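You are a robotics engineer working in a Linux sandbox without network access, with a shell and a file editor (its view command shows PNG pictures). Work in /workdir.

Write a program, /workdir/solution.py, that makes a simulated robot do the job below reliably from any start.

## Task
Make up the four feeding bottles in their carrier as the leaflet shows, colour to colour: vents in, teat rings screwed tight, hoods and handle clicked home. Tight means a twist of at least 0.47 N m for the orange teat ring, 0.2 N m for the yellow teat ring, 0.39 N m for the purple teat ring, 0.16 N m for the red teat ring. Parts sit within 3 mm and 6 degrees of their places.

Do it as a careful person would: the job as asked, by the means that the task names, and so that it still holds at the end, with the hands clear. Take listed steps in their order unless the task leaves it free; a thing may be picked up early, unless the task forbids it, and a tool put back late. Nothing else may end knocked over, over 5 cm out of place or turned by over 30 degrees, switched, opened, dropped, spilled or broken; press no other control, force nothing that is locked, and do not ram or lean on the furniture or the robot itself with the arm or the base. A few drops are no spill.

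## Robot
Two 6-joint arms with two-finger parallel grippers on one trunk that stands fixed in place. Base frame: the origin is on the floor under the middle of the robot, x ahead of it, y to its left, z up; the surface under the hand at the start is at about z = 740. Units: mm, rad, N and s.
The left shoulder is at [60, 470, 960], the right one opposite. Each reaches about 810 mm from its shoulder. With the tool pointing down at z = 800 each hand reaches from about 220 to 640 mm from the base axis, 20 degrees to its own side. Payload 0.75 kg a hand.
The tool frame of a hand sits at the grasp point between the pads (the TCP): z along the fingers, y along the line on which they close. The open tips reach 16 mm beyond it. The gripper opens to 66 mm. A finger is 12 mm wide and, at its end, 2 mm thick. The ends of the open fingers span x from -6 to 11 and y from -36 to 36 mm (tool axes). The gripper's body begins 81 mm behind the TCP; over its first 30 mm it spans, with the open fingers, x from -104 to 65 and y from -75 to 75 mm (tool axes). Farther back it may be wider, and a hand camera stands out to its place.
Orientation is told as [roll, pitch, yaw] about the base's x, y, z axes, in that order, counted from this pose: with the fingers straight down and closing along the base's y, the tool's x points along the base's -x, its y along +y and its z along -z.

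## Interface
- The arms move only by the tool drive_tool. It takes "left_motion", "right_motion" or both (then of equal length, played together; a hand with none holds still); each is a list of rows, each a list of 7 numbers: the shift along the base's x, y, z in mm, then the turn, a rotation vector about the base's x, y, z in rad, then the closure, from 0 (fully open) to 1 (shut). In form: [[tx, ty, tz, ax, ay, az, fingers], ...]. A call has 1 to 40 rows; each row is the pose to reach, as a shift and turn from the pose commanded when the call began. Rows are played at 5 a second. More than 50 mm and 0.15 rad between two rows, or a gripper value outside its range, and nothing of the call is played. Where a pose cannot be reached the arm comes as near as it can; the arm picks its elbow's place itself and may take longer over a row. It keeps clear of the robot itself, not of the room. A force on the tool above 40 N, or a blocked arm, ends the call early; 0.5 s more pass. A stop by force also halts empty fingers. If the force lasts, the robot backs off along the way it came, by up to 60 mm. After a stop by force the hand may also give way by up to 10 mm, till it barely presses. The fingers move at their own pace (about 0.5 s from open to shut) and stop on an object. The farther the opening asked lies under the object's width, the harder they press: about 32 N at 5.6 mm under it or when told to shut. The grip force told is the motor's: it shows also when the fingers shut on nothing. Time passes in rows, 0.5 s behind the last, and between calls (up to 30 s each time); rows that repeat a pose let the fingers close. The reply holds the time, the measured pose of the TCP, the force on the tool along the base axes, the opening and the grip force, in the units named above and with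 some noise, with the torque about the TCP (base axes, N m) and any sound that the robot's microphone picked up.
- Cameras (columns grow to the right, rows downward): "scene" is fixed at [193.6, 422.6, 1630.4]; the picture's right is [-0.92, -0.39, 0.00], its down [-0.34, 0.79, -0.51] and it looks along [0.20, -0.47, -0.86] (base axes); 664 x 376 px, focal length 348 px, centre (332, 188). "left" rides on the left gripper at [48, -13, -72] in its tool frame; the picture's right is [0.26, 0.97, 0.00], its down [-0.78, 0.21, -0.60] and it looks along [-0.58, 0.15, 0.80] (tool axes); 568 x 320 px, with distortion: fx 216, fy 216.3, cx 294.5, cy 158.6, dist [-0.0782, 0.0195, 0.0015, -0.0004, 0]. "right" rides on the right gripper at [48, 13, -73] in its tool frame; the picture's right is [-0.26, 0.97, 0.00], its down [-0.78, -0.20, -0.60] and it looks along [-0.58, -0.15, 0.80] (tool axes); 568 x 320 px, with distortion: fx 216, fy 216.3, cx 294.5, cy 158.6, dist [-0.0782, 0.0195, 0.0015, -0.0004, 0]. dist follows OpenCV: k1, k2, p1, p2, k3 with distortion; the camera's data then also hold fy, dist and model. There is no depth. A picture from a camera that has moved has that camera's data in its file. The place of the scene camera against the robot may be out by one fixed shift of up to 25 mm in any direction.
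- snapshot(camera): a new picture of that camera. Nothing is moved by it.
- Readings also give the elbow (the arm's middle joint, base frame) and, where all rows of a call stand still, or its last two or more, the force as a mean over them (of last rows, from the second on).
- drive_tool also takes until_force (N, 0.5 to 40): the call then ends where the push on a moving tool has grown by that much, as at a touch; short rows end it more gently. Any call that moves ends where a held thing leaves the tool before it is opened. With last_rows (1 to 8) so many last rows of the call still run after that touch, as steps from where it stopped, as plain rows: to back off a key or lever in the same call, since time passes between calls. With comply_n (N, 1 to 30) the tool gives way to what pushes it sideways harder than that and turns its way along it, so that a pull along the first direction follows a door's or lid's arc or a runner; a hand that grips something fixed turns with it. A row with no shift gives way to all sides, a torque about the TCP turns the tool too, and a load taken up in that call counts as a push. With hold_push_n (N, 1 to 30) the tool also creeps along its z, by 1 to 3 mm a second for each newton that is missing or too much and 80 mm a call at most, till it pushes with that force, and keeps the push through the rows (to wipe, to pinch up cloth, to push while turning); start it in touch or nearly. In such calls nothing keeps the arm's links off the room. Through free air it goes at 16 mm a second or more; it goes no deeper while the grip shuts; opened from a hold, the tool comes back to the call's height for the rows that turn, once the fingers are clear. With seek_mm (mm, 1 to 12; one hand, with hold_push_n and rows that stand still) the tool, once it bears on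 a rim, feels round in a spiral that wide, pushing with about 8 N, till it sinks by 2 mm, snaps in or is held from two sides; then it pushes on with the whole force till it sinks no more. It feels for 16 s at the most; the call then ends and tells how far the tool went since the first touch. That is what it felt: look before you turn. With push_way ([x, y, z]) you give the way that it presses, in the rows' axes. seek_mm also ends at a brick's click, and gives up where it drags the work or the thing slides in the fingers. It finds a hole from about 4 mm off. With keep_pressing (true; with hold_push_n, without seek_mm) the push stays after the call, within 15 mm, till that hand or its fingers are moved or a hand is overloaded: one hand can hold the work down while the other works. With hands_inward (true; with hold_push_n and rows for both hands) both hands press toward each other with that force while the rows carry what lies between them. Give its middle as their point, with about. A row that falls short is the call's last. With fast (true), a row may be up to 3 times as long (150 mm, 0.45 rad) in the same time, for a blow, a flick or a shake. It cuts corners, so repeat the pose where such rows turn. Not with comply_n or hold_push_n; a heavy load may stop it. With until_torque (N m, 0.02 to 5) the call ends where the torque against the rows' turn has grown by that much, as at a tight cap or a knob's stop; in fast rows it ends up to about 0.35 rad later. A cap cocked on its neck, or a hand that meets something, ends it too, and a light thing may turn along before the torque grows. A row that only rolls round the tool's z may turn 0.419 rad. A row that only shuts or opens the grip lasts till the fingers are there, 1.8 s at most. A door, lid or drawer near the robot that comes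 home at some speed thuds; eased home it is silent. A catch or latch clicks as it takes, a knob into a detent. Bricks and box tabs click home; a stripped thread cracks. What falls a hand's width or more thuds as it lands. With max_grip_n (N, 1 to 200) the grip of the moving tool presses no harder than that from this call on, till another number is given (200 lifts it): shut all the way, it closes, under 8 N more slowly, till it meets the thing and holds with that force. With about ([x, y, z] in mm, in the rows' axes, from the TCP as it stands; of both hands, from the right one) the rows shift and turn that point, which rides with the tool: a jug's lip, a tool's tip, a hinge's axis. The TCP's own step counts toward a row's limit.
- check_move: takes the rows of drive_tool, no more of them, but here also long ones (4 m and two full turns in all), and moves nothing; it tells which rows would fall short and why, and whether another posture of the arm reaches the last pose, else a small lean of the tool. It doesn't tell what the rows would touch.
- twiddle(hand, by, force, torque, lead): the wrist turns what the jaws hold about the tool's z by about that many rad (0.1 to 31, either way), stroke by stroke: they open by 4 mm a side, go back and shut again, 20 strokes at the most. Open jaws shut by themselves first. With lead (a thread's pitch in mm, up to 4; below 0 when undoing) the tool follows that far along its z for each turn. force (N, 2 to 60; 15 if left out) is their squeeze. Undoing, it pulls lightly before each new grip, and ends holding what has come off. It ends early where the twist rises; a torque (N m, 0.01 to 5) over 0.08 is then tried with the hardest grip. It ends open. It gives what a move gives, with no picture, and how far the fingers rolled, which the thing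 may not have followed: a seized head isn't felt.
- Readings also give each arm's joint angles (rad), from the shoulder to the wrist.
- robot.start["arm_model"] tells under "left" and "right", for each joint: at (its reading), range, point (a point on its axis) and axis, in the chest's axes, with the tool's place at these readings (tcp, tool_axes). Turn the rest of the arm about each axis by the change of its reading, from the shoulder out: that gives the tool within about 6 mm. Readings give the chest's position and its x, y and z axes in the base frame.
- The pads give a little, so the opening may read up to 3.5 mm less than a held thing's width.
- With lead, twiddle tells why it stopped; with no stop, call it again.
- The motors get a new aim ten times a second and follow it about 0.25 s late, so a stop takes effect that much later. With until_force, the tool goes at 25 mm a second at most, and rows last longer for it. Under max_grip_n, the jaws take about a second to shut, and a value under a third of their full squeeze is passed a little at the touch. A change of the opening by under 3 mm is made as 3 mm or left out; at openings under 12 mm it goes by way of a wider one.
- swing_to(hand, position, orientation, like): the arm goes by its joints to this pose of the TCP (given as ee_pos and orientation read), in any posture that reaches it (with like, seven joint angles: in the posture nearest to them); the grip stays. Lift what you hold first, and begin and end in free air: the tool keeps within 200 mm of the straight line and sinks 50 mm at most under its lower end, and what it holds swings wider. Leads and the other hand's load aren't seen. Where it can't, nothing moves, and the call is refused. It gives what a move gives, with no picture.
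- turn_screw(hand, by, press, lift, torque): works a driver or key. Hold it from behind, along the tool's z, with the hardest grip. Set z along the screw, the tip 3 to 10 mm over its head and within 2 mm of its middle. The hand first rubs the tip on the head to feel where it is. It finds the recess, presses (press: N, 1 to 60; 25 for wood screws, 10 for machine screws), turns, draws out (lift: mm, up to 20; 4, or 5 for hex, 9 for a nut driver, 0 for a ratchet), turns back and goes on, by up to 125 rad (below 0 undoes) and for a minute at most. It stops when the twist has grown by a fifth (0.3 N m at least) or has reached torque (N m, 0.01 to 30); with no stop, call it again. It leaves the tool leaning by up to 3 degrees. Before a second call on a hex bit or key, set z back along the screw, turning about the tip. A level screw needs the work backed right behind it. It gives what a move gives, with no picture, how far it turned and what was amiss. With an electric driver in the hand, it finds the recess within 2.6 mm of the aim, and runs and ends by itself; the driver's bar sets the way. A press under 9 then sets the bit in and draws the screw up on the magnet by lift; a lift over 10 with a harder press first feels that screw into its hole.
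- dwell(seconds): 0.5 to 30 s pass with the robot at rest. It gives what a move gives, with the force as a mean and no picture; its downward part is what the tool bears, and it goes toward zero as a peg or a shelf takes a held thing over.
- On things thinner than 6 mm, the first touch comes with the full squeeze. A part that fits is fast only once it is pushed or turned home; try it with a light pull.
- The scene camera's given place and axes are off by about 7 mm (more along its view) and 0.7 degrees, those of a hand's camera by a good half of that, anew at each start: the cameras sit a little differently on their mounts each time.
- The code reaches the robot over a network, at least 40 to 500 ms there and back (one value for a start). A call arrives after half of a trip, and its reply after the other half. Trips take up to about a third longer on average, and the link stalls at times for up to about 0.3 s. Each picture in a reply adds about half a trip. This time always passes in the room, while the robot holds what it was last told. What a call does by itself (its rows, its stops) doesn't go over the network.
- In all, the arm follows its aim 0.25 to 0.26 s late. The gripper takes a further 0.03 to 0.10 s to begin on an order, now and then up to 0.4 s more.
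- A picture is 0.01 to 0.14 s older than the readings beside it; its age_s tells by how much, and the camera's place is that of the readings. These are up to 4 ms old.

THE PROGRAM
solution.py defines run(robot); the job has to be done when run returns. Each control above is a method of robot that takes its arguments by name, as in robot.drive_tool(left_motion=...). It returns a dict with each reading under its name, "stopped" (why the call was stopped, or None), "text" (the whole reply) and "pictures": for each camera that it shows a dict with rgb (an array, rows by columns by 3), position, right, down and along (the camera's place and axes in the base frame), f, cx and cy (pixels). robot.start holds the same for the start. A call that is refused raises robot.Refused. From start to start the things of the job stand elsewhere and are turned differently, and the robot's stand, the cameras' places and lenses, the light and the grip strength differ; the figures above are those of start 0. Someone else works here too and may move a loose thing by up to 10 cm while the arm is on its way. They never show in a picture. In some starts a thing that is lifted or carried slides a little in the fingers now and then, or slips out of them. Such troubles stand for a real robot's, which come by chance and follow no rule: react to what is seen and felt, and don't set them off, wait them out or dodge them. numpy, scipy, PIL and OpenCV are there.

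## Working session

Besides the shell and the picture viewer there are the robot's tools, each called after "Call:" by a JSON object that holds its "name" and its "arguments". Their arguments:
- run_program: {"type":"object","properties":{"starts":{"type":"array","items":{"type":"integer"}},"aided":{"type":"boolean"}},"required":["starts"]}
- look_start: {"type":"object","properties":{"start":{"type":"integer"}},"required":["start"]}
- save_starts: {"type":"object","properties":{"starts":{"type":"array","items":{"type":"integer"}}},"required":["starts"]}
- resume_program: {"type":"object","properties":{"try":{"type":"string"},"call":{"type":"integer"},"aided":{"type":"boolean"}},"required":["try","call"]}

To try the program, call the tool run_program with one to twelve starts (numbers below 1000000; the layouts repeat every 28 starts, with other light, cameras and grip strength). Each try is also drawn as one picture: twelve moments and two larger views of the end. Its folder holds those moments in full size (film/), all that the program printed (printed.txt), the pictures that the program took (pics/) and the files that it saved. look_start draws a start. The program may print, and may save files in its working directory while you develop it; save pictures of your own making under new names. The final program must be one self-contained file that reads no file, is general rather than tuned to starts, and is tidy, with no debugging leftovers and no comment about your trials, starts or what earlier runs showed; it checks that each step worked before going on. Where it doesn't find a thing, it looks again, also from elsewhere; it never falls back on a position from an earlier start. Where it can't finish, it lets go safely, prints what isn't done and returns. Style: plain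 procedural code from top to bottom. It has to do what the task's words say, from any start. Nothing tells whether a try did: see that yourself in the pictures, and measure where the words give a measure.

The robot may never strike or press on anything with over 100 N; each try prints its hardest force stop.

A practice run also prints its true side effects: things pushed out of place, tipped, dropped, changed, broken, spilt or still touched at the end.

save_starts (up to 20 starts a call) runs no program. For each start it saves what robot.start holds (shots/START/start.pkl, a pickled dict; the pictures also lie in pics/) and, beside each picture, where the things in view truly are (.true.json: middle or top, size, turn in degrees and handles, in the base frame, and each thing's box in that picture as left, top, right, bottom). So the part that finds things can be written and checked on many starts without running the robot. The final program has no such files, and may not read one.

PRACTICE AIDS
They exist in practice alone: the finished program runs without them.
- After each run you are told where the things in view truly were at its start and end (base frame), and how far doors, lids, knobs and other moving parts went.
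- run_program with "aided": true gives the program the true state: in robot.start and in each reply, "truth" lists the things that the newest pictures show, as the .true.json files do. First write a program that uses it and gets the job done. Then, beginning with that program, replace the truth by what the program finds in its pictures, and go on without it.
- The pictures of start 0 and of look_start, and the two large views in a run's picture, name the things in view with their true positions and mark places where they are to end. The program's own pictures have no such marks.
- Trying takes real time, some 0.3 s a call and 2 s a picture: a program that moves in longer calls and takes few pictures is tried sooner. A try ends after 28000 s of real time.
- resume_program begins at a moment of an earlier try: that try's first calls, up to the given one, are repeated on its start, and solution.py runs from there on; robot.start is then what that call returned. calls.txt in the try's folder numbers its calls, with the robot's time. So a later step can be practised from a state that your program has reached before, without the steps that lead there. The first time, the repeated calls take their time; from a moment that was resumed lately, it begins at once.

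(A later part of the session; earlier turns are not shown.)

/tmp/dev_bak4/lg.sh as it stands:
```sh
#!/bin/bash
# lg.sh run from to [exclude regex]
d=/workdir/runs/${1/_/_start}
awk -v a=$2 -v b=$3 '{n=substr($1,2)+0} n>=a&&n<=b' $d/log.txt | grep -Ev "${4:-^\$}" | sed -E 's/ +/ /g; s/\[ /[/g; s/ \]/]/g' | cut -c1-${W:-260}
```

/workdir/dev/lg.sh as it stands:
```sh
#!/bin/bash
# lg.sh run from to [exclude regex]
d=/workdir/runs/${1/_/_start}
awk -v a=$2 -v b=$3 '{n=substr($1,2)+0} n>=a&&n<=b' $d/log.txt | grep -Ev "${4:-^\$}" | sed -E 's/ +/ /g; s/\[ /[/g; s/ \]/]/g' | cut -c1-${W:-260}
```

```bash
cd /workdir/dev; cat p8_carry.py
```

```text
# ---------------------------------------------------------------- taking and placing

# Grips: height on the thing's axis, depth beyond the TCP, width there, opening beforehand, tilts of the hand in degrees.
GRIPS = {'bottle': [(74, 3, 49.6, 66, [88]), (106, 10, 36, 58, range(0, 61, 10)), (70, 4, 49.6, 66, range(0, 61, 15))],
         'capped': [(74, 3, 49.6, 66, [88]), (106, 10, 47, 66, range(0, 61, 10)), (70, 4, 49.6, 66, range(30, 61, 15))],
         'vent': [(73, 8, 35.8, 52, range(0, 101, 10)), (48, 11, 10, 23, [60, 80, 100]), (28, 12, 10, 23, [80, 100])],
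         'ring': [(7, 12, 47, 64, range(0, 101, 10))],
         'hood': [(14, 8, 43, 60, range(0, 131, 10))],
         'handle': [(187, 8, 16, 40, range(0, 71, 10)), (162, 11, 14, 36, [50, 60, 75, 90]), (100, 11, 14, 36, [75, 90])]}
LEEWAY = {'bottle': (3.5, 4, 0), 'vent': (3.5, 7, 0), 'ring': (3, 5, 0), 'hood': (3, 8, 6), 'handle': (5, 6, 6)}


def grips_of(thing):
    """Rows of: height, depth, width, opening, tilt, flip."""
    kind = 'capped' if thing['kind'] == 'bottle' and any(t['kind'] == 'ring' for t in riders(thing)) else thing['kind']
    return np.array([(*grip[:4], np.radians(tilt), flip) for grip in GRIPS[kind] for tilt in grip[4] for flip in (0, 1) if tilt or not flip])


def grip_poses(thing):
    """The tool's pose in the thing's axes, for each grip and azimuth."""
    height, depth, _, _, tilt, flip = grips_of(thing).T[..., None]
    R = tool_axes(AZIMUTHS, tilt, flip)
    pad = 0.0 if thing['kind'] == 'ring' else 3.0
    return frame(UP * height[..., None] - pad * R[..., 0] - depth[..., None] * R[..., 2], R)


def grip_costs(hand, thing, pose):
    """The cost of taking or leaving the thing at a pose, for each grip and azimuth."""
    grips, tools = grips_of(thing), grip_poses(thing)
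    if norm(pose[:3, 3] - S[hand]['shoulder']) > 900:
        return np.full(tools.shape[:2], np.inf)
    wide, width = (np.repeat(grips[:, k], len(AZIMUTHS)) for k in (3, 2))
    cost = rate(hand, thing, pose, tools.reshape(-1, 4, 4), wide, width)[0].reshape(tools.shape[:2])
    T = pose @ tools
    cost = cost + 0.8 * np.arccos(np.clip(-T[..., 2, 2], -1, 1)) + 12 * np.abs(T[..., 2, 1]) * (pose[2, 2] < 0.9)
    if thing['kind'] == 'handle':
        cost[(grips[:, :1] > 180) & (np.abs(np.sin(AZIMUTHS)) > 0.01)] = np.inf
    return cost


def leaving_costs(hand, thing, pose):
    """The same for a place where the thing may be turned as suits the arm."""
    cost = grip_costs(hand, thing, pose)
    if thing['kind'] == 'handle':
        return np.minimum(cost, np.roll(cost, len(AZIMUTHS) // 2, 1))
    return np.broadcast_to(cost.min(1, keepdims=True), cost.shape)


def spots_for(thing, lying):
    """Free places on and between the trays where a thing can stand, or lie, while it is gripped anew."""
    tilt, height = next(rest for rest in RESTS[thing['kind']] if (0 < rest[0] < 3) == lying)
    if not lying and thing['kind'] in ('vent', 'handle'):
        return []
    left, right = where(the('tray', 'left')), where(the('tray', 'right'))
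    points = [apply(left, (50, y, 0)) for y in (0, -70, 70)] + [apply(right, (-20, y, 0)) for y in (0, 70, -70)]
    if not lying:
        points += [apply(left, (x, y, 0)) for x in (0, 50) for y in (-105, 105)] + [apply(right, (x, y, 0)) for x in (-62, 20) for y in (99, 33, -33)]
        points += [share * apply(left, (x, -140, 0)) + (1 - share) * apply(right, (x, 140, 0)) for share in (0.15, 0.85, 0.3, 0.7, 0.5) for x in (-75, 0)]
    solids, spots = solids_but(thing), []
    for point, yaw in product(points, np.arange(0, 6.28, 0.785 if lying else 7)):
        R = rot_z(yaw) @ rot_y(tilt)
        spot = frame(np.r_[point[:2] - R[:2, 2] * thing['bulk'][-1, 2] / 2, floor_under(point) + height], R)
        if gaps(lining(thing, spot), solids).min() > 6 and norm(twist(where(thing), spot)[:3]) > 30:
            spots.append(spot)
    return spots


def holding(hand):
    """Whether the fingers still have the thing; if not, it counts as lost below the hand."""
    thing = held_by(hand)
    if thing is not None and S[hand]['opening'] < thing['width'] - 7:
        pose = where(thing)
        put(thing, None, frame((*pose[:2, 3], TRAY)), standing(30))
        thing['lost'] = True
        if not any(t['kind'] == 'ring' and t['home'] for t in riders(thing)):
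            for part in riders(thing):
                part['home'] = False
    return held_by(hand) is not None


def in_the_way(other, lines):
    return clearance(other, S[other]['q'][None], OPEN, arm_solids(OTHER[other], lines))[0] < 5


def approach(hand, goal, lines):
    """Takes an arm to a posture, the other one out of its way and clear of the postures that will follow."""
    if in_the_way(OTHER[hand], lines):
        rest(OTHER[hand])
    return travel(hand, goal) or (not S['reply']['stopped'] and rest(OTHER[hand]) and travel(hand, goal))


def watch(hand, point, lines):
    """Takes an empty hand to where its camera sees a point, clear of the other arm's postures."""
    Y = apply(inverse(true_camera(hand, S[hand]['q'])), point)
    if not (held_by(hand) or norm(Y) < 480 and abs(Y[0]) < 0.6 * Y[2] and -0.62 < Y[1] / Y[2] < -0.15):
        travel(hand, viewpoint(hand, point, 370, heading(outward(hand, point)) * 0.81 - UP * 0.58, lines))


def pick(hand, thing, grip, azimuth):
    """Takes a thing with one of its grips and lifts it free."""
    height, _, width, wide = grips_of(thing)[grip, :4]
    G = grip_poses(thing)[grip, azimuth]
    planned = where(thing)
    lines = rate(hand, thing, planned, G[None], wide, width)[1][0]
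    set_opening(hand, wide)
    if not approach(hand, lines[3], lines[[0, 3, 6]]):
        return False
    for back in (BACK, 22):
        loosen(thing, doubt(thing, 3 if back == BACK else 1))
        look(hand)
        if thing['lost'] or norm(twist(planned @ G, where(thing) @ G)[:3]) > 12:
            move(hand, backed(tool(hand), BACK - back))
            return False
        T = backed(where(thing) @ G, 22 * (back == BACK))
        if not move(hand, T, step=20):
            return False
        settle(hand, T, 1.0, 2)
    lift, before = lift_for(thing, where(thing)), where(thing)
    set_grip(hand, 0)
    if abs(S[hand]['opening'] - width + 1.5) > 5:
        set_grip(hand, wide)
        move(hand, backed(tool(hand), BACK))
        loosen(thing, doubt(thing, 10))
        look(hand)
        return False
    pose = inverse(tool(hand)) @ before
    point, axis = apply(pose, UP * height), pose[:3, 2]
    R = swing(axis, axis * (1, 0, 1)) @ pose[:3, :3]
    if thing['on'] is not None:
        loosen(root_of(thing), doubt(root_of(thing), 1.5))
    put(thing, hand, tool(hand) @ frame(point * (1, 0, 1) - R[:, 2] * height, R), IN_HAND * 0.6)
    thing.update(grip=(grip, azimuth), width=width, wide=wide, home=False)
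    move(hand, shifted(tool(hand), UP * lift), step=12)
    if holding(hand):
        look(hand)
    return holding(hand)


def root_of(thing):
    return root_of(thing['on']) if isinstance(thing['on'], dict) else thing


def let_go(hand, on, pose, sigma):
    thing = held_by(hand)
    set_grip(hand, thing['wide'])
    put(thing, on, pose, sigma)
    move(hand, backed(tool(hand), BACK), step=15)


def hover(hand, on, seat):
    """Brings the held thing over its seat. Gives the tool's pose as a function of the thing's height over the seat."""
    thing, goal = held_by(hand), base_pose(on) @ seat
    turns = frame(R=rot_z(np.array([0, np.pi]) if thing['kind'] == 'handle' else AZIMUTHS))
    cost, lines = rate(hand, thing, goal, turns @ inverse(thing['pose']), thing['wide'], thing['width'])
    k = (cost + 0.2 * np.abs(lines[:, 0] - S[hand]['q']).sum(1)).argmin()
    if not (np.isfinite(cost[k]) and approach(hand, lines[k, 6], lines[k, [0, 3, 6]]) and holding(hand)):
        return None
    if on is not None:
        watch(OTHER[hand], goal[:3, 3] + UP * 50, lines[k, [0, 3, 6]])
    return lambda height: shifted(base_pose(on) @ seat @ turns[k], UP * height) @ inverse(thing['pose'])


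def aim_at(hand, aim, height, on):
    """Looks with both hands and sets the held thing right at a height over its seat."""
    thing = held_by(hand)
    loosen(thing, IN_HAND * 0.7)
    loosen(root_of(on), doubt(root_of(on), 1.5))
    for _ in range(3):
        look(OTHER[hand])
        look(hand)
        off = twist(tool(hand), aim(height))
        if root_of(on)['lost'] or not holding(hand) or norm(off[:3]) > 30:
            return False
        settle(hand, aim(height))
        if norm(off[:2]) < 3 and norm(off[3:5]) < 2:
            break
    return holding(hand)


def lower(hand, aim, height, step=6):
    """Lowers the held thing; tells whether it got there."""
    moved = move(hand, aim(height), step=step, free=False)
    return moved and tool(hand)[2, 3] - aim(height)[2, 3] < 4.5


def place(hand, on, seat):
    """Puts the held thing on a seat, which is given in the axes of the thing that it goes on, or on a free spot."""
    thing = held_by(hand)
    entry = lift_for(thing, base_pose(on) @ seat) - 12
    last = {'vent': 9.0, 'hood': 4.0, 'handle': 3.0}.get(thing['kind'], -0.5) if on else -0.5
    aim = hover(hand, on, seat)
    if aim is None:
        return False
    S['snapped'] = False
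    for _ in range(3):
        if on is None:
            look(hand)
            settle(hand, aim(entry + 6), 1.2, 2)
        elif not aim_at(hand, aim, entry + 7, on):
            return False
        if lower(hand, aim, max(entry - 9, last)) and holding(hand) and lower(hand, aim, last, 10):
            if not holding(hand):
                return False
            settle(hand, aim(last), 1.5, 1)
            if on is not None and thing['kind'] in ('hood', 'handle'):
                thing['home'] = push_home(hand, aim(1))
            pose = aim(0) @ thing['pose']
            if on is None:
                let_go(hand, None, shifted(pose, (where(thing) - pose)[:3, 3] * (1, 1, 0)), np.zeros(6))
            else:
                let_go(hand, on, pose, np.array([1.0, 1.0, 2.0, 2.0, 2.0, 0]))
            loosen(root_of(thing), doubt(root_of(thing), 2))
            return True
        move(hand, aim(entry + 10), step=12)
        if not holding(hand):
            return False
    return False


def best_grip(costs):
    """The cost, hand, grip and azimuth of the cheapest entry."""
    return min(((cost.min(), hand, *np.unravel_index(cost.argmin(), cost.shape)) for hand, cost in costs.items()), key=lambda o: o[0])


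def best_detour(thing, first, wanted):
    """The cheapest way by a spot: its cost, the first hand, grip and azimuth, and the spot."""
    best = (np.inf,)
    for lying in (False, True):
        for spot in spots_for(thing, lying):
            if best[0] < (12 if lying else 6):
                break
            there = {hand: leaving_costs(hand, thing, spot) for hand in HANDS}
            onward = best_grip({hand: there[hand] + wanted[hand] for hand in HANDS})[0]
            cost, *how = best_grip({hand: there[hand] + first[hand] for hand in HANDS})
            best = min(best, (cost + min(onward, 40 + 20 * lying) + 3 + 3 * lying, *how, spot), key=lambda o: o[0])
    return best


def take(thing, wanted):
    """Gets a thing into a hand with a grip for which wanted(hand) tells a finite cost; gives that hand."""
    refused = {hand: np.zeros(grip_poses(thing).shape[:2]) for hand in HANDS}
    for _ in range(8):
        if thing['on'] in HANDS:
            holding(thing['on'])
        if thing['lost'] and not search(lambda: not thing['lost'], where(thing)[:3, 3]):
            return None
        onward = {hand: wanted(hand) for hand in HANDS}
        if thing['on'] in HANDS:
            first = {hand: refused[hand] + np.inf for hand in HANDS}
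            first[thing['on']][thing['grip']] = 0
        else:
            first = {hand: grip_costs(hand, thing, where(thing)) + refused[hand] + (np.inf if held_by(hand) else 0) for hand in HANDS}
        plan = (*best_grip({hand: first[hand] + onward[hand] for hand in HANDS}), None)
        if plan[0] > 9 and not (thing['on'] in HANDS and np.isfinite(plan[0])):
            plan = min(plan, best_detour(thing, first, onward), key=lambda o: o[0])
        if not np.isfinite(plan[0]):
            return None
        _, hand, grip, azimuth, spot = plan
        if thing['on'] != hand and not pick(hand, thing, grip, azimuth):
            refused[hand][grip, np.arange(azimuth - 2, azimuth + 3) % len(AZIMUTHS)] += 1
        elif spot is None:
            return hand
        elif place(hand, None, spot):
            look(hand)
    return None


def confirm(thing, seat, hand):
    """Looks whether a thing sits on its seat; if not, it counts as loose."""
    seen = 0
    for k, (viewer, turn) in enumerate(((hand, None), (OTHER[hand], None), (hand, 0.0), (hand, 1.0), (hand, -1.0))):
        if turn is None:
            look(viewer)
        elif not view_from(viewer, apply(where(thing), UP * thing['bulk'][-1, 2]), 220, turn, 0.7):
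            continue
        seen += thing['support'] > 0.5
        if seen and k > 0:
            break
    shift, tilt, proud = LEEWAY[thing['kind']]
    top = UP * thing['bulk'][-1, 2]
    if seen and norm((apply(thing['pose'], top) - apply(seat, top))[:2]) < shift + 1.5 and -shift < thing['pose'][2, 3] - seat[2, 3] < shift + proud \
            and np.degrees(angle(thing['pose'][:3, 2], seat[:3, 2])) < tilt:
        pose = frame(seat[:3, 3] + UP * np.clip(thing['pose'][2, 3] - seat[2, 3], 0, proud), swing(thing['pose'][:3, 2], seat[:3, 2]) @ thing['pose'][:3, :3])
        put(thing, thing['on'], base_pose(thing['on']) @ pose, standing(0.7))
        thing['home'] |= thing['kind'] in ('bottle', 'vent')
        return True
    put(thing, None, where(thing), np.array([4, 4, 3, 5, 5, 0]))
    thing.update(lost=not seen, home=False)
    return False


def put_down(hand):
    """Stands or lays what a hand holds on a free spot."""
    thing = held_by(hand)
    for lying in (False, True):
        for spot in spots_for(thing, lying) if holding(hand) else []:
            if holding(hand) and leaving_costs(hand, thing, spot)[thing['grip']] < 8 and place(hand, None, spot):
                look(hand)
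    return held_by(hand) is None


def bring(thing, on, seat):
    """Takes a thing from wherever it is and seats it."""
    for _ in range(5):
        if root_of(on)['lost'] and not search(lambda: not root_of(on)['lost'], where(on)[:3, 3]):
            return False
        hand = take(thing, lambda hand: leaving_costs(hand, thing, where(on) @ seat))
        if hand is None:
            return False
        if place(hand, on, seat) and confirm(thing, seat, hand):
            return True
    return False
```

```bash
cd /workdir/dev; cat p9_ring.py p9_z.py
```

```text
# ---------------------------------------------------------------- screwing a ring on

RING_SEAT = frame((0, 0, 99))
TWISTS = {'orange': 0.47, 'yellow': 0.2, 'purple': 0.39, 'red': 0.16}
ROLL = 2.8


def first_grip(thing, only):
    """Costs that allow nothing but the first of a thing's grips, and that with one hand."""
    shape = grip_poses(thing).shape[:2]
    return lambda hand: np.where((np.arange(shape[0])[:, None] == 0) & (hand == only), np.zeros(shape), np.inf)


def ring_posture(bottle_pose, hold, height, roll):
    """The right arm's posture that has the ring in line with the bottle at a height over its foot; hold is the ring's pose in the hand."""
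    T = bottle_pose @ frame(UP * height) @ inverse(hold)
    for _ in range(2):
        q = joints_for('right', T, 1)
        T = bottle_pose @ frame(R=rot_z(-S['right']['sign'] * (roll - q[..., 5]))) @ np.linalg.inv(bottle_pose) @ T
    return joints_for('right', T, 1)


def station(bottle, hold):
    """The left arm's posture that holds the bottle low and where the right hand can turn the ring on it."""
    x, y, z, turn = (a.ravel() for a in np.meshgrid(np.arange(260, 500, 20), np.arange(-240, 121, 30), TRAY + np.array([25, 55, 100, 150, 190]), np.arange(-0.9, 0.91, 0.3)))
    here = where(bottle)
    azimuth = np.arctan2(y - S['left']['shoulder'][1], x - S['left']['shoulder'][0]) + turn
    along = tool('left')[:3, 2]
    poses = frame(np.c_[x, y, z], rot_z(azimuth - np.arctan2(along[1], along[0])) @ swing(here[:3, 2], UP) @ here[:3, :3])
    left, cost = postures('left', (poses @ inverse(bottle['pose']))[:, None])
    right = [ring_posture(poses, hold, height, 0.0) for height in (95, 150)]
    front = apply(inverse(S['desk']), poses[:, :3, 3])[:, 0]
    cost = cost + 0.5 * (strain(right[0]) + strain(right[1])) + (z - TRAY) / 60 + 3 * ramp(front, -70, -150)
    solids = solids_of([t for t in S['things'] if root_of(t)['on'] is None])
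    order = np.argsort(cost)[:np.isfinite(cost).sum()]
    for some in np.array_split(order, len(order) // 40 + 1):
        gap = clearance('left', left[some, 0], S['left']['opening'], solids, load_balls('left'))
        for roll in np.arange(-2.8, 2.9, 0.7):
            gap = np.minimum(gap, clearance('right', right[0][some] + (0, 0, 0, 0, 0, roll), OPEN, solids))
        if (gap > 15).any():
            return left[some[gap > 15][0], 0]
    return None


def ring_height(bottle, hold):
    return (inverse(where(bottle)) @ tool('right') @ hold)[2, 3]


def felt_twist():
    """The torque against tightening, the wrist's own friction included."""
    return -float(read_pose(S['reply'], 'right')[:3, 2] @ S['reply']['right_torque'])


def turn_ring(axis, hold, heights, roll, **options):
    """Rolls the right wrist to an angle, round a fixed axis and from one height on it to another."""
    start = S['right']['q'][5]
    shares = np.linspace(0, 1, 2 + int(abs(roll - start) / 0.14))[1:]
    path = [ring_posture(axis, hold, np.interp(s, (0, 1), heights), start + s * (roll - start)) for s in shares]
    return follow('right', path, free=False, **options)


def land_ring(bottle, ring):
    """Brings the ring down over the bottle's neck. Gives the bottle's pose before they touched."""
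    def over(pose, height):
        return true_tool('right', ring_posture(pose, ring['pose'], height, -ROLL))

    above = over(where(bottle), 150)
    if not travel('right', joints_for('right', shifted(above, -30 * above[:3, 0]), 1)):
        return None
    loosen(bottle, IN_HAND * 0.7)
    loosen(ring, IN_HAND * 0.3)
    look('right')
    look('left')
    move('right', over(where(bottle), 150), over(where(bottle), 126), step=15)
    look('left')
    look('right')
    if not (holding('left') and holding('right')):
        return None
    axis = where(bottle)
    for _ in range(5):
        if norm(twist(tool('right'), over(axis, 124))[:2]) < 1.1:
            break
        move('right', over(axis, 124))
    move('right', over(axis, 101), step=4, free=False)
    if ring_height(bottle, ring['pose']) < 112:
        return axis
    move('right', shifted(tool('right'), 30 * UP))
    return None


def release_ring(bottle, ring, axis, hold):
    """Lets go of the ring on the bottle and finds both anew."""
    height = ring_height(bottle, hold)
    moved = (tool('right') @ hold)[:3, 3] - apply(where(bottle), UP * height)
    put(bottle, 'left', shifted(where(bottle), moved * ramp(norm(moved), 2, 5)), IN_HAND * (1 + norm(moved) / 8))
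    lean_on('right', ring_posture(axis, hold, height, S['right']['q'][5]), np.zeros(3), 1)
    set_grip('right', OPEN, max_grip_n=200)
    put(ring, bottle, where(bottle) @ (RING_SEAT if ring['home'] else frame(UP * height)), np.array([0.3, 0.3, 1.5, 1.0, 1.0, 0]))
    look('right')
    look('left')


def start_thread(bottle, ring):
    """Sets the ring on and gives it its first turn; takes it off again if it binds."""
    axis, hold = land_ring(bottle, ring), ring['pose']
    if axis is None:
        return False
    for roll in np.linspace(-ROLL, ROLL, 4)[1:]:
        if not turn_ring(axis, hold, (96, 96), roll, until_torque=0.25):
            turn_ring(axis, hold, (104, 112), -ROLL, until_torque=0.5)
            move('right', shifted(tool('right'), 35 * UP), step=5, until_force=12)
            if ring_height(bottle, hold) > 120 or not holding('right'):
                return False
            break
        S['frictions'].append(felt_twist())
    release_ring(bottle, ring, axis, hold)
    return holding('left')


def tighten(needed):
    """Twists the ring on in ever smaller steps, till it takes the needed torque with some to spare or the grip slips."""
    friction = np.median(S['frictions'])
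    goal, felt = 1.15 * needed + 0.06, [0.0]
    drive('right', [command('right')] * 3, max_grip_n=200)
    while min(felt[-2:]) < goal:
        step = np.clip((goal - felt[-1]) / (5 * needed), 0.025, 0.15)
        if S['right']['q'][5] > ROLL + 0.15 or not drive('right', [command('right') + (0, 0, 0, 0, 0, step)] * 3):
            return False
        felt.append(felt_twist() - friction)
        if len(felt) > 6 and 0.25 < max(felt[:-5]) > max(felt[-5:]) - 0.02:
            return sorted(felt)[-2] > needed + 0.03
    return True


def run_down(bottle, ring):
    """One more stroke: runs the ring down in a light grip and, once it sits, tightens it in a hard one."""
    hold, height = inverse(grip_poses(ring)[0, 0]), ring['pose'][2, 3] - 3
    drive('right', [np.r_[command('right')[:5], -ROLL]])
    look('right')
    axis = where(bottle)
    settle('right', true_tool('right', ring_posture(axis, hold, height, -ROLL)), 1.5)
    set_grip('right', 0, max_grip_n=8)
    hold = hold @ frame(UP * 3)
    if S['right']['opening'] > 42 and not turn_ring(axis, hold, (height, height - 3), ROLL - 0.6, until_torque=0.07):
        ring['home'] = tighten(TWISTS[ring['colour']])
    if ring['home'] and suits_right_hand(bottle):
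        hand_over(bottle, ring, hold)
    else:
        release_ring(bottle, ring, axis, hold)


def suits_right_hand(bottle):
    seat = where(the('carrier')) @ socket_seat(bottle['colour'])
    return leaving_costs('right', bottle, seat)[1, 0] + 1 < leaving_costs('left', bottle, seat)[0, 0]


def hand_over(bottle, ring, hold):
    """The left hand lets go and leaves the bottle to the right one, which has it by the ring."""
    drive('right', [S['right']['q'] - sag('right', S['right']['q'])] * 2)
    set_grip('left', OPEN)
    put(bottle, 'right', tool('right') @ hold @ inverse(RING_SEAT), IN_HAND * 1.5)
    put(ring, bottle, where(bottle) @ RING_SEAT, standing(0.5))
    bottle.update(grip=(1, 0), width=47, wide=OPEN)
    look('left')
    move('left', backed(tool('left'), BACK + 20))
    look('left')


def hold_out(bottle, ring):
    """Takes the bottle with the left hand and the ring with the right one, and holds the bottle ready."""
    parts = [(bottle, 'left')] + [(ring, 'right')] * (ring['on'] is not bottle)
    if not all(take(part, first_grip(part, hand)) for part, hand in parts):
        return False
    left = station(bottle, ring['pose'] if ring['on'] == 'right' else inverse(grip_poses(ring)[0, 0]))
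    return left is not None and approach('left', left, left[None]) and holding('left')


def screw_ring(ring):
    bottle = the('bottle', ring['colour'])
    for _ in range(4):
        if not (part_on(bottle, 'vent')['home'] and hold_out(bottle, ring)):
            return False
        if ring['on'] is bottle:
            above = ring_posture(where(bottle), inverse(grip_poses(ring)[0, 0]), 150, -ROLL)
            if travel('right', above):
                break
        elif start_thread(bottle, ring):
            break
    else:
        return False
    for _ in range(4):
        if holding('left') and not ring['home']:
            run_down(bottle, ring)
    if held_by('right') is None:
        move('right', backed(tool('right'), 75))
        rest('right')
    return ring['home']


# ---------------------------------------------------------------- the job

VENT_SEAT = frame((0, 0, 41.5))
HOOD_SEAT = frame((0, 0, 14))
HANDLE_SEAT = frame((0, 0, 8))


def socket_seat(colour):
    return frame((*SOCKETS[colour], 6))


def part_on(thing, kind):
    return next((t for t in riders(thing) if t['kind'] == kind), None)


def seat_bottle(bottle):
    return bring(bottle, the('carrier'), socket_seat(bottle['colour']))


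def loose_vents():
    return [t for t in things('vent') if not isinstance(t['on'], dict) and not t['lost']]


def fit_vent(bottle):
    if part_on(bottle, 'vent') and confirm(part_on(bottle, 'vent'), VENT_SEAT, 'left'):
        return True
    if not search(loose_vents, where(the('tray', 'left'))[:3, 3]):
        return False
    onward = np.minimum(leaving_costs('left', loose_vents()[0], where(bottle) @ VENT_SEAT), 50)
    vent = min(loose_vents(), key=lambda t: np.minimum(grip_costs('left', t, where(t)) + onward, 100).min() + t['misses'])
    vent['misses'] += 3
    return bring(vent, bottle, VENT_SEAT)


def press(thing, height):
    """Presses on a thing's top with the shut fingertips until it snaps in."""
    azimuth, tilt, flip = (a.ravel() for a in np.meshgrid(AZIMUTHS[::2], np.radians(np.arange(0, 61, 10)), (0, 1)))
    R = tool_axes(azimuth, tilt, flip)
    corner = np.where(tilt == 0, 3.4, np.where(flip, -1.6, 8.4))
    tools = frame(UP * height - corner[:, None] * R[..., 0] - 16.3 * R[..., 2], R)
    options = {hand: rate(hand, thing, where(thing), shifted(tools, 4 * UP), 0, 0) for hand in HANDS}
    cost, hand, k = best_grip({hand: cost + 2 * tilt + 0.2 * np.abs(q[:, 0] - S[hand]['q']).sum(1) for hand, (cost, q) in options.items()})
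    lines = options[hand][1][k]
    if not (np.isfinite(cost) and approach(hand, lines[2], lines[[0, 3]])):
        return False
    look(hand)
    set_opening(hand, 0)
    settle(hand, shifted(where(thing) @ tools[k], 8 * UP), 1.0)
    S['snapped'] = False
    thing['home'] = push_home(hand, where(thing) @ tools[k])
    move(hand, shifted(tool(hand), 15 * UP), backed(shifted(tool(hand), 15 * UP), 45))
    set_grip(hand, OPEN)
    loosen(thing, np.array([0.5, 0.5, 2.0, 1.0, 1.0, 0]))
    return hand


def click_on(thing, on, seat, height):
    """Seats a thing that snaps in, and presses on it if it has not done so in the grip."""
    if thing['on'] is not on and not bring(thing, on, seat):
        return False
    hand = not thing['home'] and press(thing, height)
    return (not hand or confirm(thing, seat, hand)) and thing['home']


def click_hood(hood):
    return click_on(hood, the('ring', hood['colour']), HOOD_SEAT, 48)


def click_handle(handle):
    return click_on(handle, the('carrier'), HANDLE_SEAT, 194)


def far_first(kind, hand):
    carrier = where(the('carrier'))
    return sorted(things(kind), key=lambda t: -norm((carrier @ socket_seat(t['colour']))[:3, 3] - S[hand]['shoulder']))


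def open_steps():
    """What is still to do, in the leaflet's order: a description, the step and the thing that it is about."""
    bottles = far_first('bottle', 'left')
    steps = [('%s is not in its socket', seat_bottle, t) for t in bottles if not t['home']]
    steps += [('%s has no vent', fit_vent, t) for t in bottles if not (part_on(t, 'vent') and part_on(t, 'vent')['home'])]
    steps += [('%s is not screwed tight', screw_ring, t) for t in far_first('ring', 'left') if not t['home']]
    steps += [('%s is not clicked home', click_hood, t) for t in far_first('hood', 'right') if not t['home']]
    return steps + [('%s is not clicked home', click_handle, t) for t in things('handle') if not t['home']]


def work():
    failures = []
    for _ in range(60):
        if not open_steps():
            break
        words, step, thing = open_steps()[0]
        if not (all(put_down(hand) for hand in HANDS if held_by(hand) is not thing) and step(thing)):
            failures.append(words % thing['name'])
            if failures.count(failures[-1]) > 3:
                break


def run(robot):
    begin(robot)
    if not survey():
        print('Nothing is done. Not found:', ', '.join(missing(set(RESTS))))
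        return
    work()
    for hand in HANDS:
        put_down(hand)
        rest(hand)
    for words, _, thing in open_steps():
        print('Not done: the', words % thing['name'])
```

```bash
cd /workdir/dev; cat dbg.py x20.py tail.py ed.py lk.py dv.py
```

```text
# ---- dev only
import pickle, time, os, sys, functools
np.set_printoptions(precision=1,suppress=True,linewidth=220)
cv2.setNumThreads(1)
class Abort(Exception): pass
class Spy:
    def __init__(s,r): s.r=r; s.start=r.start; s.Refused=r.Refused; s.n=0; s.truth=r.start.get('truth'); s.t=0
    def __getattr__(s,name):
        def f(**k):
            if s.t>LIMIT[0] or LIMIT[1]<0: checkpoint('abort'); raise Abort()
            try: r=getattr(s.r,name)(**k); s.n+=1
            except s.Refused as e: s.n+=1; say('!! REFUSED',name,str(e)[:300]); raise
            if 'time_s' in r: s.t=r['time_s']
            if name=='snapshot': s.truth=r.get('truth'); s.pic=r['pictures']
            else:
                extra=[l for l in r['text'].split('\n') if l and not l.startswith(('left_','right_','chest','time_s','left joints','right joints',' stops so','stops so'))]
                if extra or name!='drive_tool': say('!!',name[:5],*[e[:330] for e in extra])
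            return r
        return f
DEPTH=[0]; LIMIT=[3000,12]
def say(*a): print(f"[{S['robot'].n} {S['robot'].t:.0f}]"+' '*DEPTH[0],*a,file=open('log.txt','a'))
def brief(h,tag=''):
    r=S['reply']; T=tool(h)
    say(f"{tag} p={T[:3,3]} F={np.array(r.get(h+'_mean force',r[h+'_ft_force']))} T={r[h+'_torque']} op={r[h+'_opening']} gf={r[h+'_grip_force']}")
def state(): return {k:v for k,v in S.items() if k not in('robot',)}
def checkpoint(name):
    d=state(); d={**d,**{h:{k:v for k,v in S[h].items() if k!='rays'} for h in HANDS}}
    pickle.dump((d,S['robot'].n),open(f"ck_{S['robot'].n}_{name}.pkl",'wb'))
def restore(robot,path):
    if not path.endswith('pkl'): import glob; path=glob.glob('/workdir/runs/%s/ck_%s_*.pkl'%tuple(path.split(':')))[0]
    d,n=pickle.load(open(path,'rb')); S.clear(); S.update(d); S['robot']=robot; robot.n=n
    if 'left_ee_pos' in robot.start: take_readings(robot.start)
TRUE={'carrier':('bottle carrier',18),'bottle':('banded',56),'ring':('teat ring',28.5),'hood':('hood',24),'vent':('vent',37.2),'handle':('handle',97)}
FIT=[np.zeros(3)]
def matches():
    for t in S['things']:
        if t['kind'] not in TRUE: continue
        key,h=TRUE[t['kind']]; T=where(t); c=apply(T,(0,0,h))
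        cand=[u for u in S['robot'].truth or [] if key in u['name'] and (t['colour'] is None or t['colour'] in u['name'])]
        u=min(cand,key=lambda u:norm(c-u['centre'])) if cand else None
        if u and t['kind']=='vent' and norm(c-u['centre'])>30 and not t['shown']: u=None
        yield t,T,c,u
def errors():
    out=[]; M=list(matches()); A=lambda c:np.array([[1,0,-c[1]/300],[0,1,(c[0]-450)/300]])
    good=[(A(c),(c-u['centre'])[:2]) for t,T,c,u in M if u and t['on'] is None and t['support']>.5 and t['kind']!='vent' and norm(c-u['centre'])<20]
    if good:
        J=np.concatenate([g[0] for g in good]+[np.eye(3)*.7]); r=np.concatenate([g[1] for g in good]+[FIT[0]*.7]); FIT[0]=np.linalg.lstsq(J,r,rcond=None)[0]
    for t,T,c,u in M:
        e=''
        if u:
            d=c-u['centre']-np.r_[A(c)@FIT[0],0]; dt=np.degrees(angle(T[:3,2],UP))-u['tilt']
            if norm(d)>2.2 or abs(dt)>3 or t['on'] in HANDS: e='(%d,%d,%d|%d)'%(*np.round(d),round(dt))
        if (t['shown'] and t['support']<.5) or t['lost'] or (e and (t['on'] in HANDS or t['support']>0 or norm(d)>6)):
            out.append((t['colour'] or '')[:1]+t['kind'][0].upper()+('a' if t['kind']=='handle' else '')+('*' if t['on'] in HANDS else '')+('!' if t['lost'] else '')+'%d'%min(9,t['support']*10)+e)
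    return 'ok%d '%sum(t['support']>=.5 for t in S['things'])+' '.join(out)
def short(a):
    if isinstance(a,dict): return a.get('name','{}')
    if isinstance(a,np.ndarray): return str(a[:3,3]) if a.shape==(4,4) else str(a) if a.size<7 else 'arr'
    if isinstance(a,(tuple,list)): return '('+','.join(short(x) for x in a[:4])+')'
    if callable(a): return 'fn'
    return '%.2f'%a if isinstance(a,float) else str(a)
def trace(name,before=True,ck=False):
    f=globals()[name]
    def g(*a,**k):
        if ck and DEPTH[0]<=ck-1: checkpoint(name)
        if before: say(name,*[short(x) for x in a])
        DEPTH[0]+=1; t=time.process_time()
        try: r=f(*a,**k)
        finally: DEPTH[0]-=1
        if r is False or r is None and name in('route','viewpoint'): LIMIT[1]-=name!='viewpoint'; say(name,'FAILED',*([] if before else [short(x) for x in a]))
        return r
    globals()[name]=g
_look=look
def look(hand):
    t=time.process_time(); before=pickle.dumps({**state(),**{h:{k:v for k,v in S[h].items() if k!='rays'} for h in HANDS}}); v=_look(hand)
    p=dict(S['robot'].pic[hand]); p['rgb']=cv2.imencode('.png',p['rgb'])[1]
    os.makedirs('looks',exist_ok=True); pickle.dump((hand,p,before,S['robot'].truth),open(f"looks/{S['robot'].n}.pkl",'wb'))
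    say('look',hand[0],'%.1fs'%(time.process_time()-t),errors()); return v
_settle=settle
def settle(hand,T,*a,**k):
    d0=twist(tool(hand),T); n=S['robot'].n; _settle(hand,T,*a,**k); d=twist(tool(hand),T)
    if norm(d[:3])>1.3: say('settle',d0[:3],'->',d,S['robot'].n-n)
for _n in('route','viewpoint'): trace(_n,False)
for _n in('seat_bottle','fit_vent','screw_ring','click_hood','click_handle'):
    if _n in globals(): trace(_n,True,1)
for _n in('pick','place','rest','confirm','press'): trace(_n)
for _n in('hover','aim_at','travel','take','approach'): trace(_n,False)
_lower=lower
def lower(hand,aim,height,*a):
    r=_lower(hand,aim,height,*a); say('lower %.0f'%height,twist(aim(height),tool(hand))[:3],np.array(S['reply'][hand+'_ft_force']),r); return r
_set_grip=set_grip
def set_grip(hand,o,**k):
    r=_set_grip(hand,o,**k)
    if o==0: say('shut',hand[0],S['reply'][hand+'_opening'],S['reply'][hand+'_grip_force'])
    return r
_pick=pick
def pick(hand,thing,grip,az):
    g=grips_of(thing)[grip]; say('grip h%.0f tilt %.0f flip %d'%(g[0],np.degrees(g[4]),g[5])); return _pick(hand,thing,grip,az)
_confirm=confirm
def confirm(thing,seat,hand):
    global put
    p=put
    def q(t,*a): say('seen at',t['pose'][:3,3]-seat[:3,3],t['pose'][:2,2]*57); return p(t,*a)
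    put=lambda t,*a:(q if t is thing and sys._getframe(1).f_code.co_name=='confirm' else p)(t,*a)
    try: return _confirm(thing,seat,hand)
    finally: put=p
for _n in('land_ring','start_thread','tighten','run_down','hand_over','release_ring','hold_out','put_down','search'): trace(_n)
_felt=felt_twist
def felt_twist():
    v=_felt(); b=held_by('left'); say('twist %.2f q5 %.2f left %.2f'%(v,S['right']['q'][5],S['reply']['left_torque'][2]),apply(inverse(where(b)),tool('right')[:3,3]) if b else '',S['right']['opening']); return v
_lean=lean_on
def lean_on(hand,q,force,*a):
    r=_lean(hand,q,force,*a)
    if force[2]: say('lean %.0f'%force[2],twist(true_tool(hand,q),tool(hand))[:3],np.array(S['reply'][hand+'_ft_force']),r)
    return r
_turn=turn_ring
def turn_ring(axis,hold,heights,roll,**k):
    b=held_by('left'); rel=lambda:(inverse(where(b))@tool('right')@hold)[:3,3] if b else ''; a=rel(); r=_turn(axis,hold,heights,roll,**k); say('turn',a,'->',rel(),'q5 %.2f'%S['right']['q'][5],r); return r
_whole=run
def run(robot):
    robot=Spy(robot); LIMIT[:]=[2600,30]; _whole(robot); checkpoint('end'); print('t %.0f calls %d cpu %.0f'%(robot.t,robot.n,time.process_time()))

_run=run
def run(robot):
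    try: _run(robot)
    except Abort: print('ABORT')
    except Exception:
        import traceback; open('trace.txt','w').write(traceback.format_exc()); print(traceback.format_exc()[-500:]); checkpoint('crash')
def sub(f,a,b,n=1):
    f='/workdir/dev/'+[x for x in __import__('os').listdir('/workdir/dev') if x.startswith(f)and x.endswith('.py')][0]
    s=open(f).read(); assert s.count(a)>=1,(f,a); assert n==0 or s.count(a)==1,('many',f,a); open(f,'w').write(s.replace(a,b))
def fn(f,name,new):
    import re
    f='/workdir/dev/'+[x for x in __import__('os').listdir('/workdir/dev') if x.startswith(f)and x.endswith('.py')][0]
    s=open(f).read(); m=re.search(r'^def %s\(.*?(?=^\S|\Z)'%name,s,re.S|re.M); a=m.start(); m2=re.compile(r'\n\n\n(?=\S)|\n*\Z').search(s,a)
    open(f,'w').write(s[:a]+new.strip('\n')+s[m2.start():] if new else s[:a]+s[m2.end():])
exec(open('/workdir/dev/dv.py').read())
ims=[]
for n in sys.argv[2:]:
    v,im=relook(sys.argv[1],int(n),1.12 if len(sys.argv)>3 else 2); ims.append(im)
    print(n,[(t['name'],"%.2f"%t["support"],'LOST'*t['lost']) for t in S['things'] if t['shown'] and t['support']<.6])
sheet(ims,2 if len(ims)>1 else 1)
# dev helpers: load the parts into this namespace
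import os
os.environ['OMP_NUM_THREADS']='1';os.environ['OPENBLAS_NUM_THREADS']='1'
import glob,pickle,json,time,sys,types
for _f in sorted(glob.glob('/workdir/dev/p[0-9]_*.py')): exec(compile(open(_f).read(),_f,'exec'))
from mont import mont
cv2.setNumThreads(1)
np.set_printoptions(precision=2,suppress=True,linewidth=190)
def fake(start): return types.SimpleNamespace(start=start)
def overlay(view,s=1.15,some=None,hid=False):
    im=cv2.resize((np.clip(view['image'],0,1)[...,::-1]**.8*255).astype(np.uint8),None,fx=s,fy=s,interpolation=cv2.INTER_CUBIC)
    if hid:
        cs,_=cv2.findContours(cv2.resize(view['hidden'],im.shape[1::-1]).round().astype(np.uint8),cv2.RETR_LIST,cv2.CHAIN_APPROX_NONE); cv2.drawContours(im,cs,-1,(255,0,255),1)
    for thing,points,normal,inner in expected_edges(view,some or S['things']):
        uv=pixels(view,apply(where(thing),points)); f,good,free=find_edges(view,uv,normal,inner,2); r=((uv-f)*normal).sum(1)
        for a,e,g in zip(uv,r,good): cv2.circle(im,tuple(np.int32(((a+.5)*s-.5)*16)),11,(0,0,255) if not g else (0,255,0) if abs(e)<.7 else (255,255,255) if e>0 else (0,0,0),-1,cv2.LINE_AA,4)
    return im

def run_dir(r): return glob.glob(f'/workdir/runs/{r}*')[0] if '_' not in r else '/workdir/runs/'+r.replace('_','_start').replace('startstart','start')
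def load_look(r,n):
    hand,p,before,truth=pickle.load(open(f'{run_dir(r)}/looks/{n}.pkl','rb')); p['rgb']=cv2.imdecode(p['rgb'],1)
    S.clear(); S.update(pickle.loads(before)); S['robot']=types.SimpleNamespace(snapshot=lambda camera:dict(pictures={camera:p}),truth=truth,n=n,t=0); return hand,p
def load_ck(r,n):
    d,n=pickle.load(open(glob.glob(f'{run_dir(r)}/ck_{n}_*.pkl')[0],'rb')); S.clear(); S.update(d); S['robot']=types.SimpleNamespace(n=n,t=0,truth=None)
def relook(r,n,s=1.12,hid=False):
    hand,p=load_look(r,n); v=look(hand); im=overlay(v,s,hid=hid); cv2.putText(im,f'{n} {hand}',(4,14),0,.45,(255,255,255)); return v,im
def sheet(ims,cols=2,name='a'):
    h=max(i.shape[0] for i in ims); w=max(i.shape[1] for i in ims); ims=[np.pad(i,((0,h-i.shape[0]),(0,w-i.shape[1]),(0,0))) for i in ims]
    ims+= [ims[0]*0]*(-len(ims)%cols); cv2.imwrite(f'/workdir/v/{name}.png',np.vstack([np.hstack(ims[k:k+cols]) for k in range(0,len(ims),cols)]))
```

```bash
cd /workdir; ls runs | tail -8; W=200 dev/lg.sh 026_25 215 330 | head -120
```

```text
024_start3
025_start25
026_start0
026_start16
026_start22
026_start25
026_start3
026_start5
[216 305] look l 0.2s ok4 V*8(-1,0,0|2)
[216 305] place left orange bottle [0. 0. 41.5]
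[218 309] !! swing
[220 314] look r 0.4s ok12 V*9(0,1,0|0)
[221 314] look l 0.9s ok7 rH!2 V0 V*9(0,2,-1|0)
[224 319] settle [-2.1 -1.7 -4.7] -> [-0.1 -0.9 1.3 -0.2 0.1 0.2] 3
[225 321] lower 61 [0.8 1. 0.8] [0.6 -0.9 1.7] True
[226 323] lower 9 [0.9 0.8 0.5] [0.6 -0.9 3.3] True
[228 326] confirm vent [0. 0. 41.5] left
[229 326] look l 0.6s ok7 rH!0 V9(-1,0,-2|1)
[230 326] look r 0.4s ok12 V8(-2,0,0|0)
[230 326] seen at [-0.1 0.7 -0.6] [0.1 -0.4]
[230 326] put_down left
[230 326] put_down right
[230 326] fit_vent purple bottle
[230 326] search fn [438.8 246.8 744.]
[230 326] grip h73 tilt 80 flip 0
[230 326] pick left vent 15 0
[232 334] look l 0.2s ok1 V9(-4,0,1|2)
[234 336] look l 0.1s ok1 V8(-4,1,1|3)
[237 340] settle [-1.2 1. -0.1] -> [2.4 -0.8 1.7 -0.6 -1.1 -0.2] 2
[238 342] shut l 32.1 32.8
[240 343] look l 0.2s ok1 V*7(-3,0,-2|4)
[240 343] place left purple bottle [0. 0. 41.5]
[242 348] !! swing
[244 351] look r 0.3s ok11 V*0(-1,-2,3|-5)
[245 351] look l 0.2s ok3 V*7(3,-6,3|-5)
[249 355] look r 0.5s ok11 V*0(3,-6,4|-5)
[250 355] look l 0.3s ok4 V*8(3,-6,4|-4)
[254 362] lower 61 [-0.5 -0.5 1.] [0.4 -0.4 2.2] True
[255 364] lower 9 [1.2 -2.4 5.7] [-2.6 3.1 4.] False
[257 366] look r 0.4s ok11 V*0(3,-6,3|-4)
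[258 366] look l 0.2s ok4 V*8(4,-7,3|-3)
[261 371] settle [-1.1 0.3 -6.3] -> [-0.4 -0.8 0.9 -0.4 -0.6 -0.2] 3
[262 371] look r 0.3s ok11 V*0(4,-7,5|-3)
[263 371] look l 0.2s ok4 V*8(3,-6,3|-3)
[266 376] settle [-0.3 -1.6 1.5] -> [-1.3 -0.5 -0.1 0.3 -0.2 -0.4] 3
[267 378] lower 61 [-1.5 0.7 -0.4] [0.9 -0.5 1.7] True
[268 380] lower 9 [1.1 -2.6 5.9] [-2. 1.7 4.9] False
[270 382] look r 0.2s ok11 V*0(4,-7,4|-3)
[271 382] look l 0.2s ok4 V*8(4,-7,4|-2)
[274 387] settle [-1.8 -1.4 -5.1] -> [-1.1 -0.4 0.6 -0.3 -0.6 -0.5] 3
[275 388] lower 61 [0.6 1.5 -1.] [0.9 -1. 1.9] True
[276 390] lower 9 [2.9 -1.2 5.7] [-2.5 3.1 5.] False
[277 392] place FAILED
[277 392] place left purple bottle [0. 0. 41.5]
[279 395] look r 0.3s ok11 V*0(4,-7,5|-2)
[280 395] look l 0.3s ok4 V*8(3,-6,4|-1)
[283 400] settle [2. 0. -4.7] -> [0.3 0.9 -1.6 0.1 -0.2 -0.2] 3
[284 401] lower 61 [0.6 0.6 -0.] [0.2 -1.2 2.7] True
[285 403] lower 9 [1.6 -2.1 5.6] [-3.1 2.7 3.9] False
[287 406] look r 0.4s ok11 V*0(4,-6,5|-1)
[288 406] look l 0.2s ok4 V*8(4,-6,4|-1)
[291 410] settle [-0.8 0.1 -4.8] -> [-1.1 -1.1 1.2 -0.1 -0.4 -0.8] 3
[292 412] lower 61 [0.3 -0.3 0.4] [0.5 -0.1 3.] True
[293 414] lower 9 [2.3 -1.6 5.7] [-2.5 2.6 3.8] False
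[295 416] look r 0.3s ok11 V*0(3,-7,4|0)
[296 416] look l 0.2s ok4 V*8(4,-7,4|0)
[299 421] settle [2.6 2.6 -4.8] -> [-0.5 -0.8 1.1 -0.2 -0.4 -0.6] 3
[300 421] look r 0.4s ok11 V*0(3,-7,5|0)
[301 421] look l 0.2s ok5 V*8(4,-6,4|0)
[305 428] lower 61 [0.7 -0.2 1.] [0.1 -1. 2.] True
[306 430] lower 9 [2.4 -0.9 5.8] [-2.1 2.3 4.1] False
[307 432] place FAILED
[307 432] place left purple bottle [0. 0. 41.5]
[309 434] look r 0.3s ok11 V*0(4,-6,4|0)
[310 434] look l 0.2s ok4 V*8(4,-7,3|0)
[312 438] lower 61 [0.3 -0.1 -0.1] [-0.6 -0.3 1.5] True
[313 440] lower 9 [1.8 -1.9 5.4] [-2.4 1.5 4.5] False
[315 442] look r 0.3s ok11 V*0(4,-6,4|0)
[316 442] look l 0.2s ok4 V*8(4,-6,4|0)
[319 448] lower 61 [0.1 0.7 -0.1] [0.2 -1.8 2.] True
[320 450] lower 9 [2.7 -1.7 5.2] [-1.6 2.7 4.5] False
[322 452] look r 0.3s ok11 V*0(4,-7,4|0)
[323 452] look l 0.3s ok4 V*8(4,-6,3|0)
[326 457] settle [1.2 0.7 -4.1] -> [0.9 0.9 -1.2 0.5 -0.2 -0.3] 3
[327 458] lower 61 [-0.4 0.1 0.7] [0.6 -1.1 1.6] True
[328 460] lower 9 [2.3 -2. 5.3] [-3.8 2.8 4.5] False
[329 463] place FAILED
[329 463] place left purple bottle [0. 0. 41.5]
```

```bash
cd /workdir/dev; python3 lk.py 026_25 232 240 244 245 249 250
```

```text
232 []
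240 []
244 []
245 []
249 []
250 []
```

View /workdir/v/a.png

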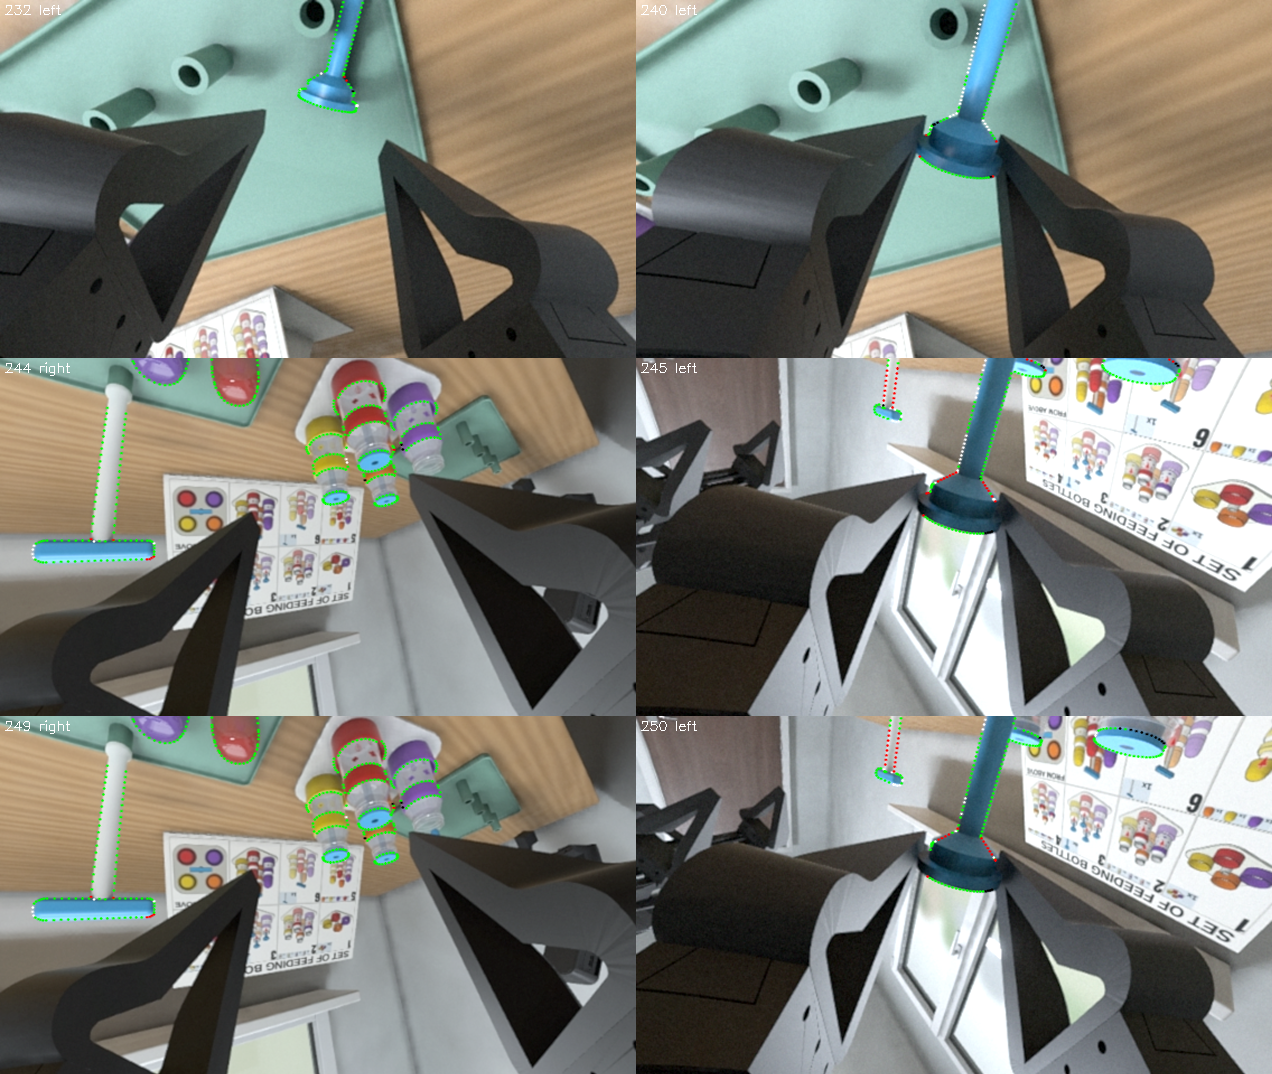

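```bash
cd /workdir; W=220 dev/lg.sh 026_3 190 230 | tail -40; echo ------; W=220 dev/lg.sh 026_16 255 290 | tail -40
```

```text
[204 239] look l 0.2s ok8 V*7(-1,1,-2|-1) V0
[207 243] settle [-1.6 -3.6 -6.6] -> [2. 1.2 1.3 -0.3 -0.6 0.1] 3
[208 243] look r 0.3s ok13 V*8(0,0,0|-1)
[209 243] look l 0.3s ok7 rH4 V*8(0,1,-1|-1) V0
[213 248] lower 61 [1. 0.3 1.2] [0.7 0.1 2.6] True
[214 250] lower 9 [0.4 0. 1.7] [0.5 -1.5 1.7] True
[217 254] confirm vent [0. 0. 41.5] left
[218 254] look l 0.3s ok9 
[219 254] look r 0.4s ok13 
[219 254] seen at [0.2 0.3 -0.2] [0.1 -0.3]
[219 254] put_down left
[219 254] put_down right
[219 254] fit_vent red bottle
[219 254] search fn [432. 286.2 744.]
[219 254] grip h73 tilt 80 flip 0
[219 254] pick left vent 15 0
[221 267] look l 0.6s ok0 V!0(6,76,-13|-5)
[222 268] pick FAILED
[222 268] search fn [410.1 535.5 739.9]
[224 272] look l 0.5s ok1 V7(2,-7,-19|5)
[224 272] fit_vent FAILED
[224 272] put_down left
[224 272] put_down right
[224 272] fit_vent red bottle
[224 272] search fn [432. 286.2 744.]
[224 272] fit_vent FAILED
[224 272] put_down left
[224 272] put_down right
[224 272] fit_vent red bottle
[224 272] search fn [432. 286.2 744.]
[224 272] fit_vent FAILED
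[224 272] put_down left
[224 272] put_down right
[224 272] fit_vent red bottle
[224 272] search fn [432. 286.2 744.]
[224 272] fit_vent FAILED
[224 272] put_down left
[224 272] rest left
[225 296] put_down right
[225 296] rest right
------
[265 378] look l 0.2s ok2 V*6(1,0,-1|4)
[265 378] place left red bottle [0. 0. 41.5]
[267 382] !! swing
[269 384] look r 0.3s ok14 V*7(0,-1,1|-1)
[270 384] look l 0.2s ok1 V*7(2,-3,2|-2)
[273 389] settle [5.4 -0.1 -5.9] -> [1. 0.5 -1.2 0.8 -0.1 0.1] 3
[274 389] look r 0.4s ok14 V*7(0,-1,3|-2)
[275 389] look l 0.2s ok1 V*7(1,-1,3|-2)
[278 394] settle [1.9 -1.1 -1.] -> [-0.4 -0.3 -2.8 0.7 0.4 0.] 3
[279 396] lower 61 [-1.1 -0.6 -1.9] [-0.3 -0.7 2.4] True
[280 398] lower 9 [2.2 1. 2.] [-3.3 2.5 3.2] True
[283 402] confirm vent [0. 0. 41.5] left
[284 402] look l 0.2s ok3 V0
[285 402] look r 0.4s ok14 
[285 402] seen at [-0.1 -1. 0.2] [0.2 0.4]
[285 402] put_down left
[285 402] put_down right
[285 402] fit_vent yellow bottle
[285 402] search fn [397.6 242.2 744.]
[285 402] fit_vent FAILED
[285 402] put_down left
[285 402] put_down right
[285 402] fit_vent yellow bottle
[285 402] search fn [397.6 242.2 744.]
[285 402] fit_vent FAILED
[285 402] put_down left
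[285 402] put_down right
[285 402] fit_vent yellow bottle
[285 402] search fn [397.6 242.2 744.]
[285 402] fit_vent FAILED
[285 402] put_down left
[285 402] put_down right
[285 402] fit_vent yellow bottle
[285 402] search fn [397.6 242.2 744.]
[285 402] fit_vent FAILED
[285 402] put_down left
[285 402] rest left
[287 431] !! swing
[288 434] put_down right
[288 434] rest right
```

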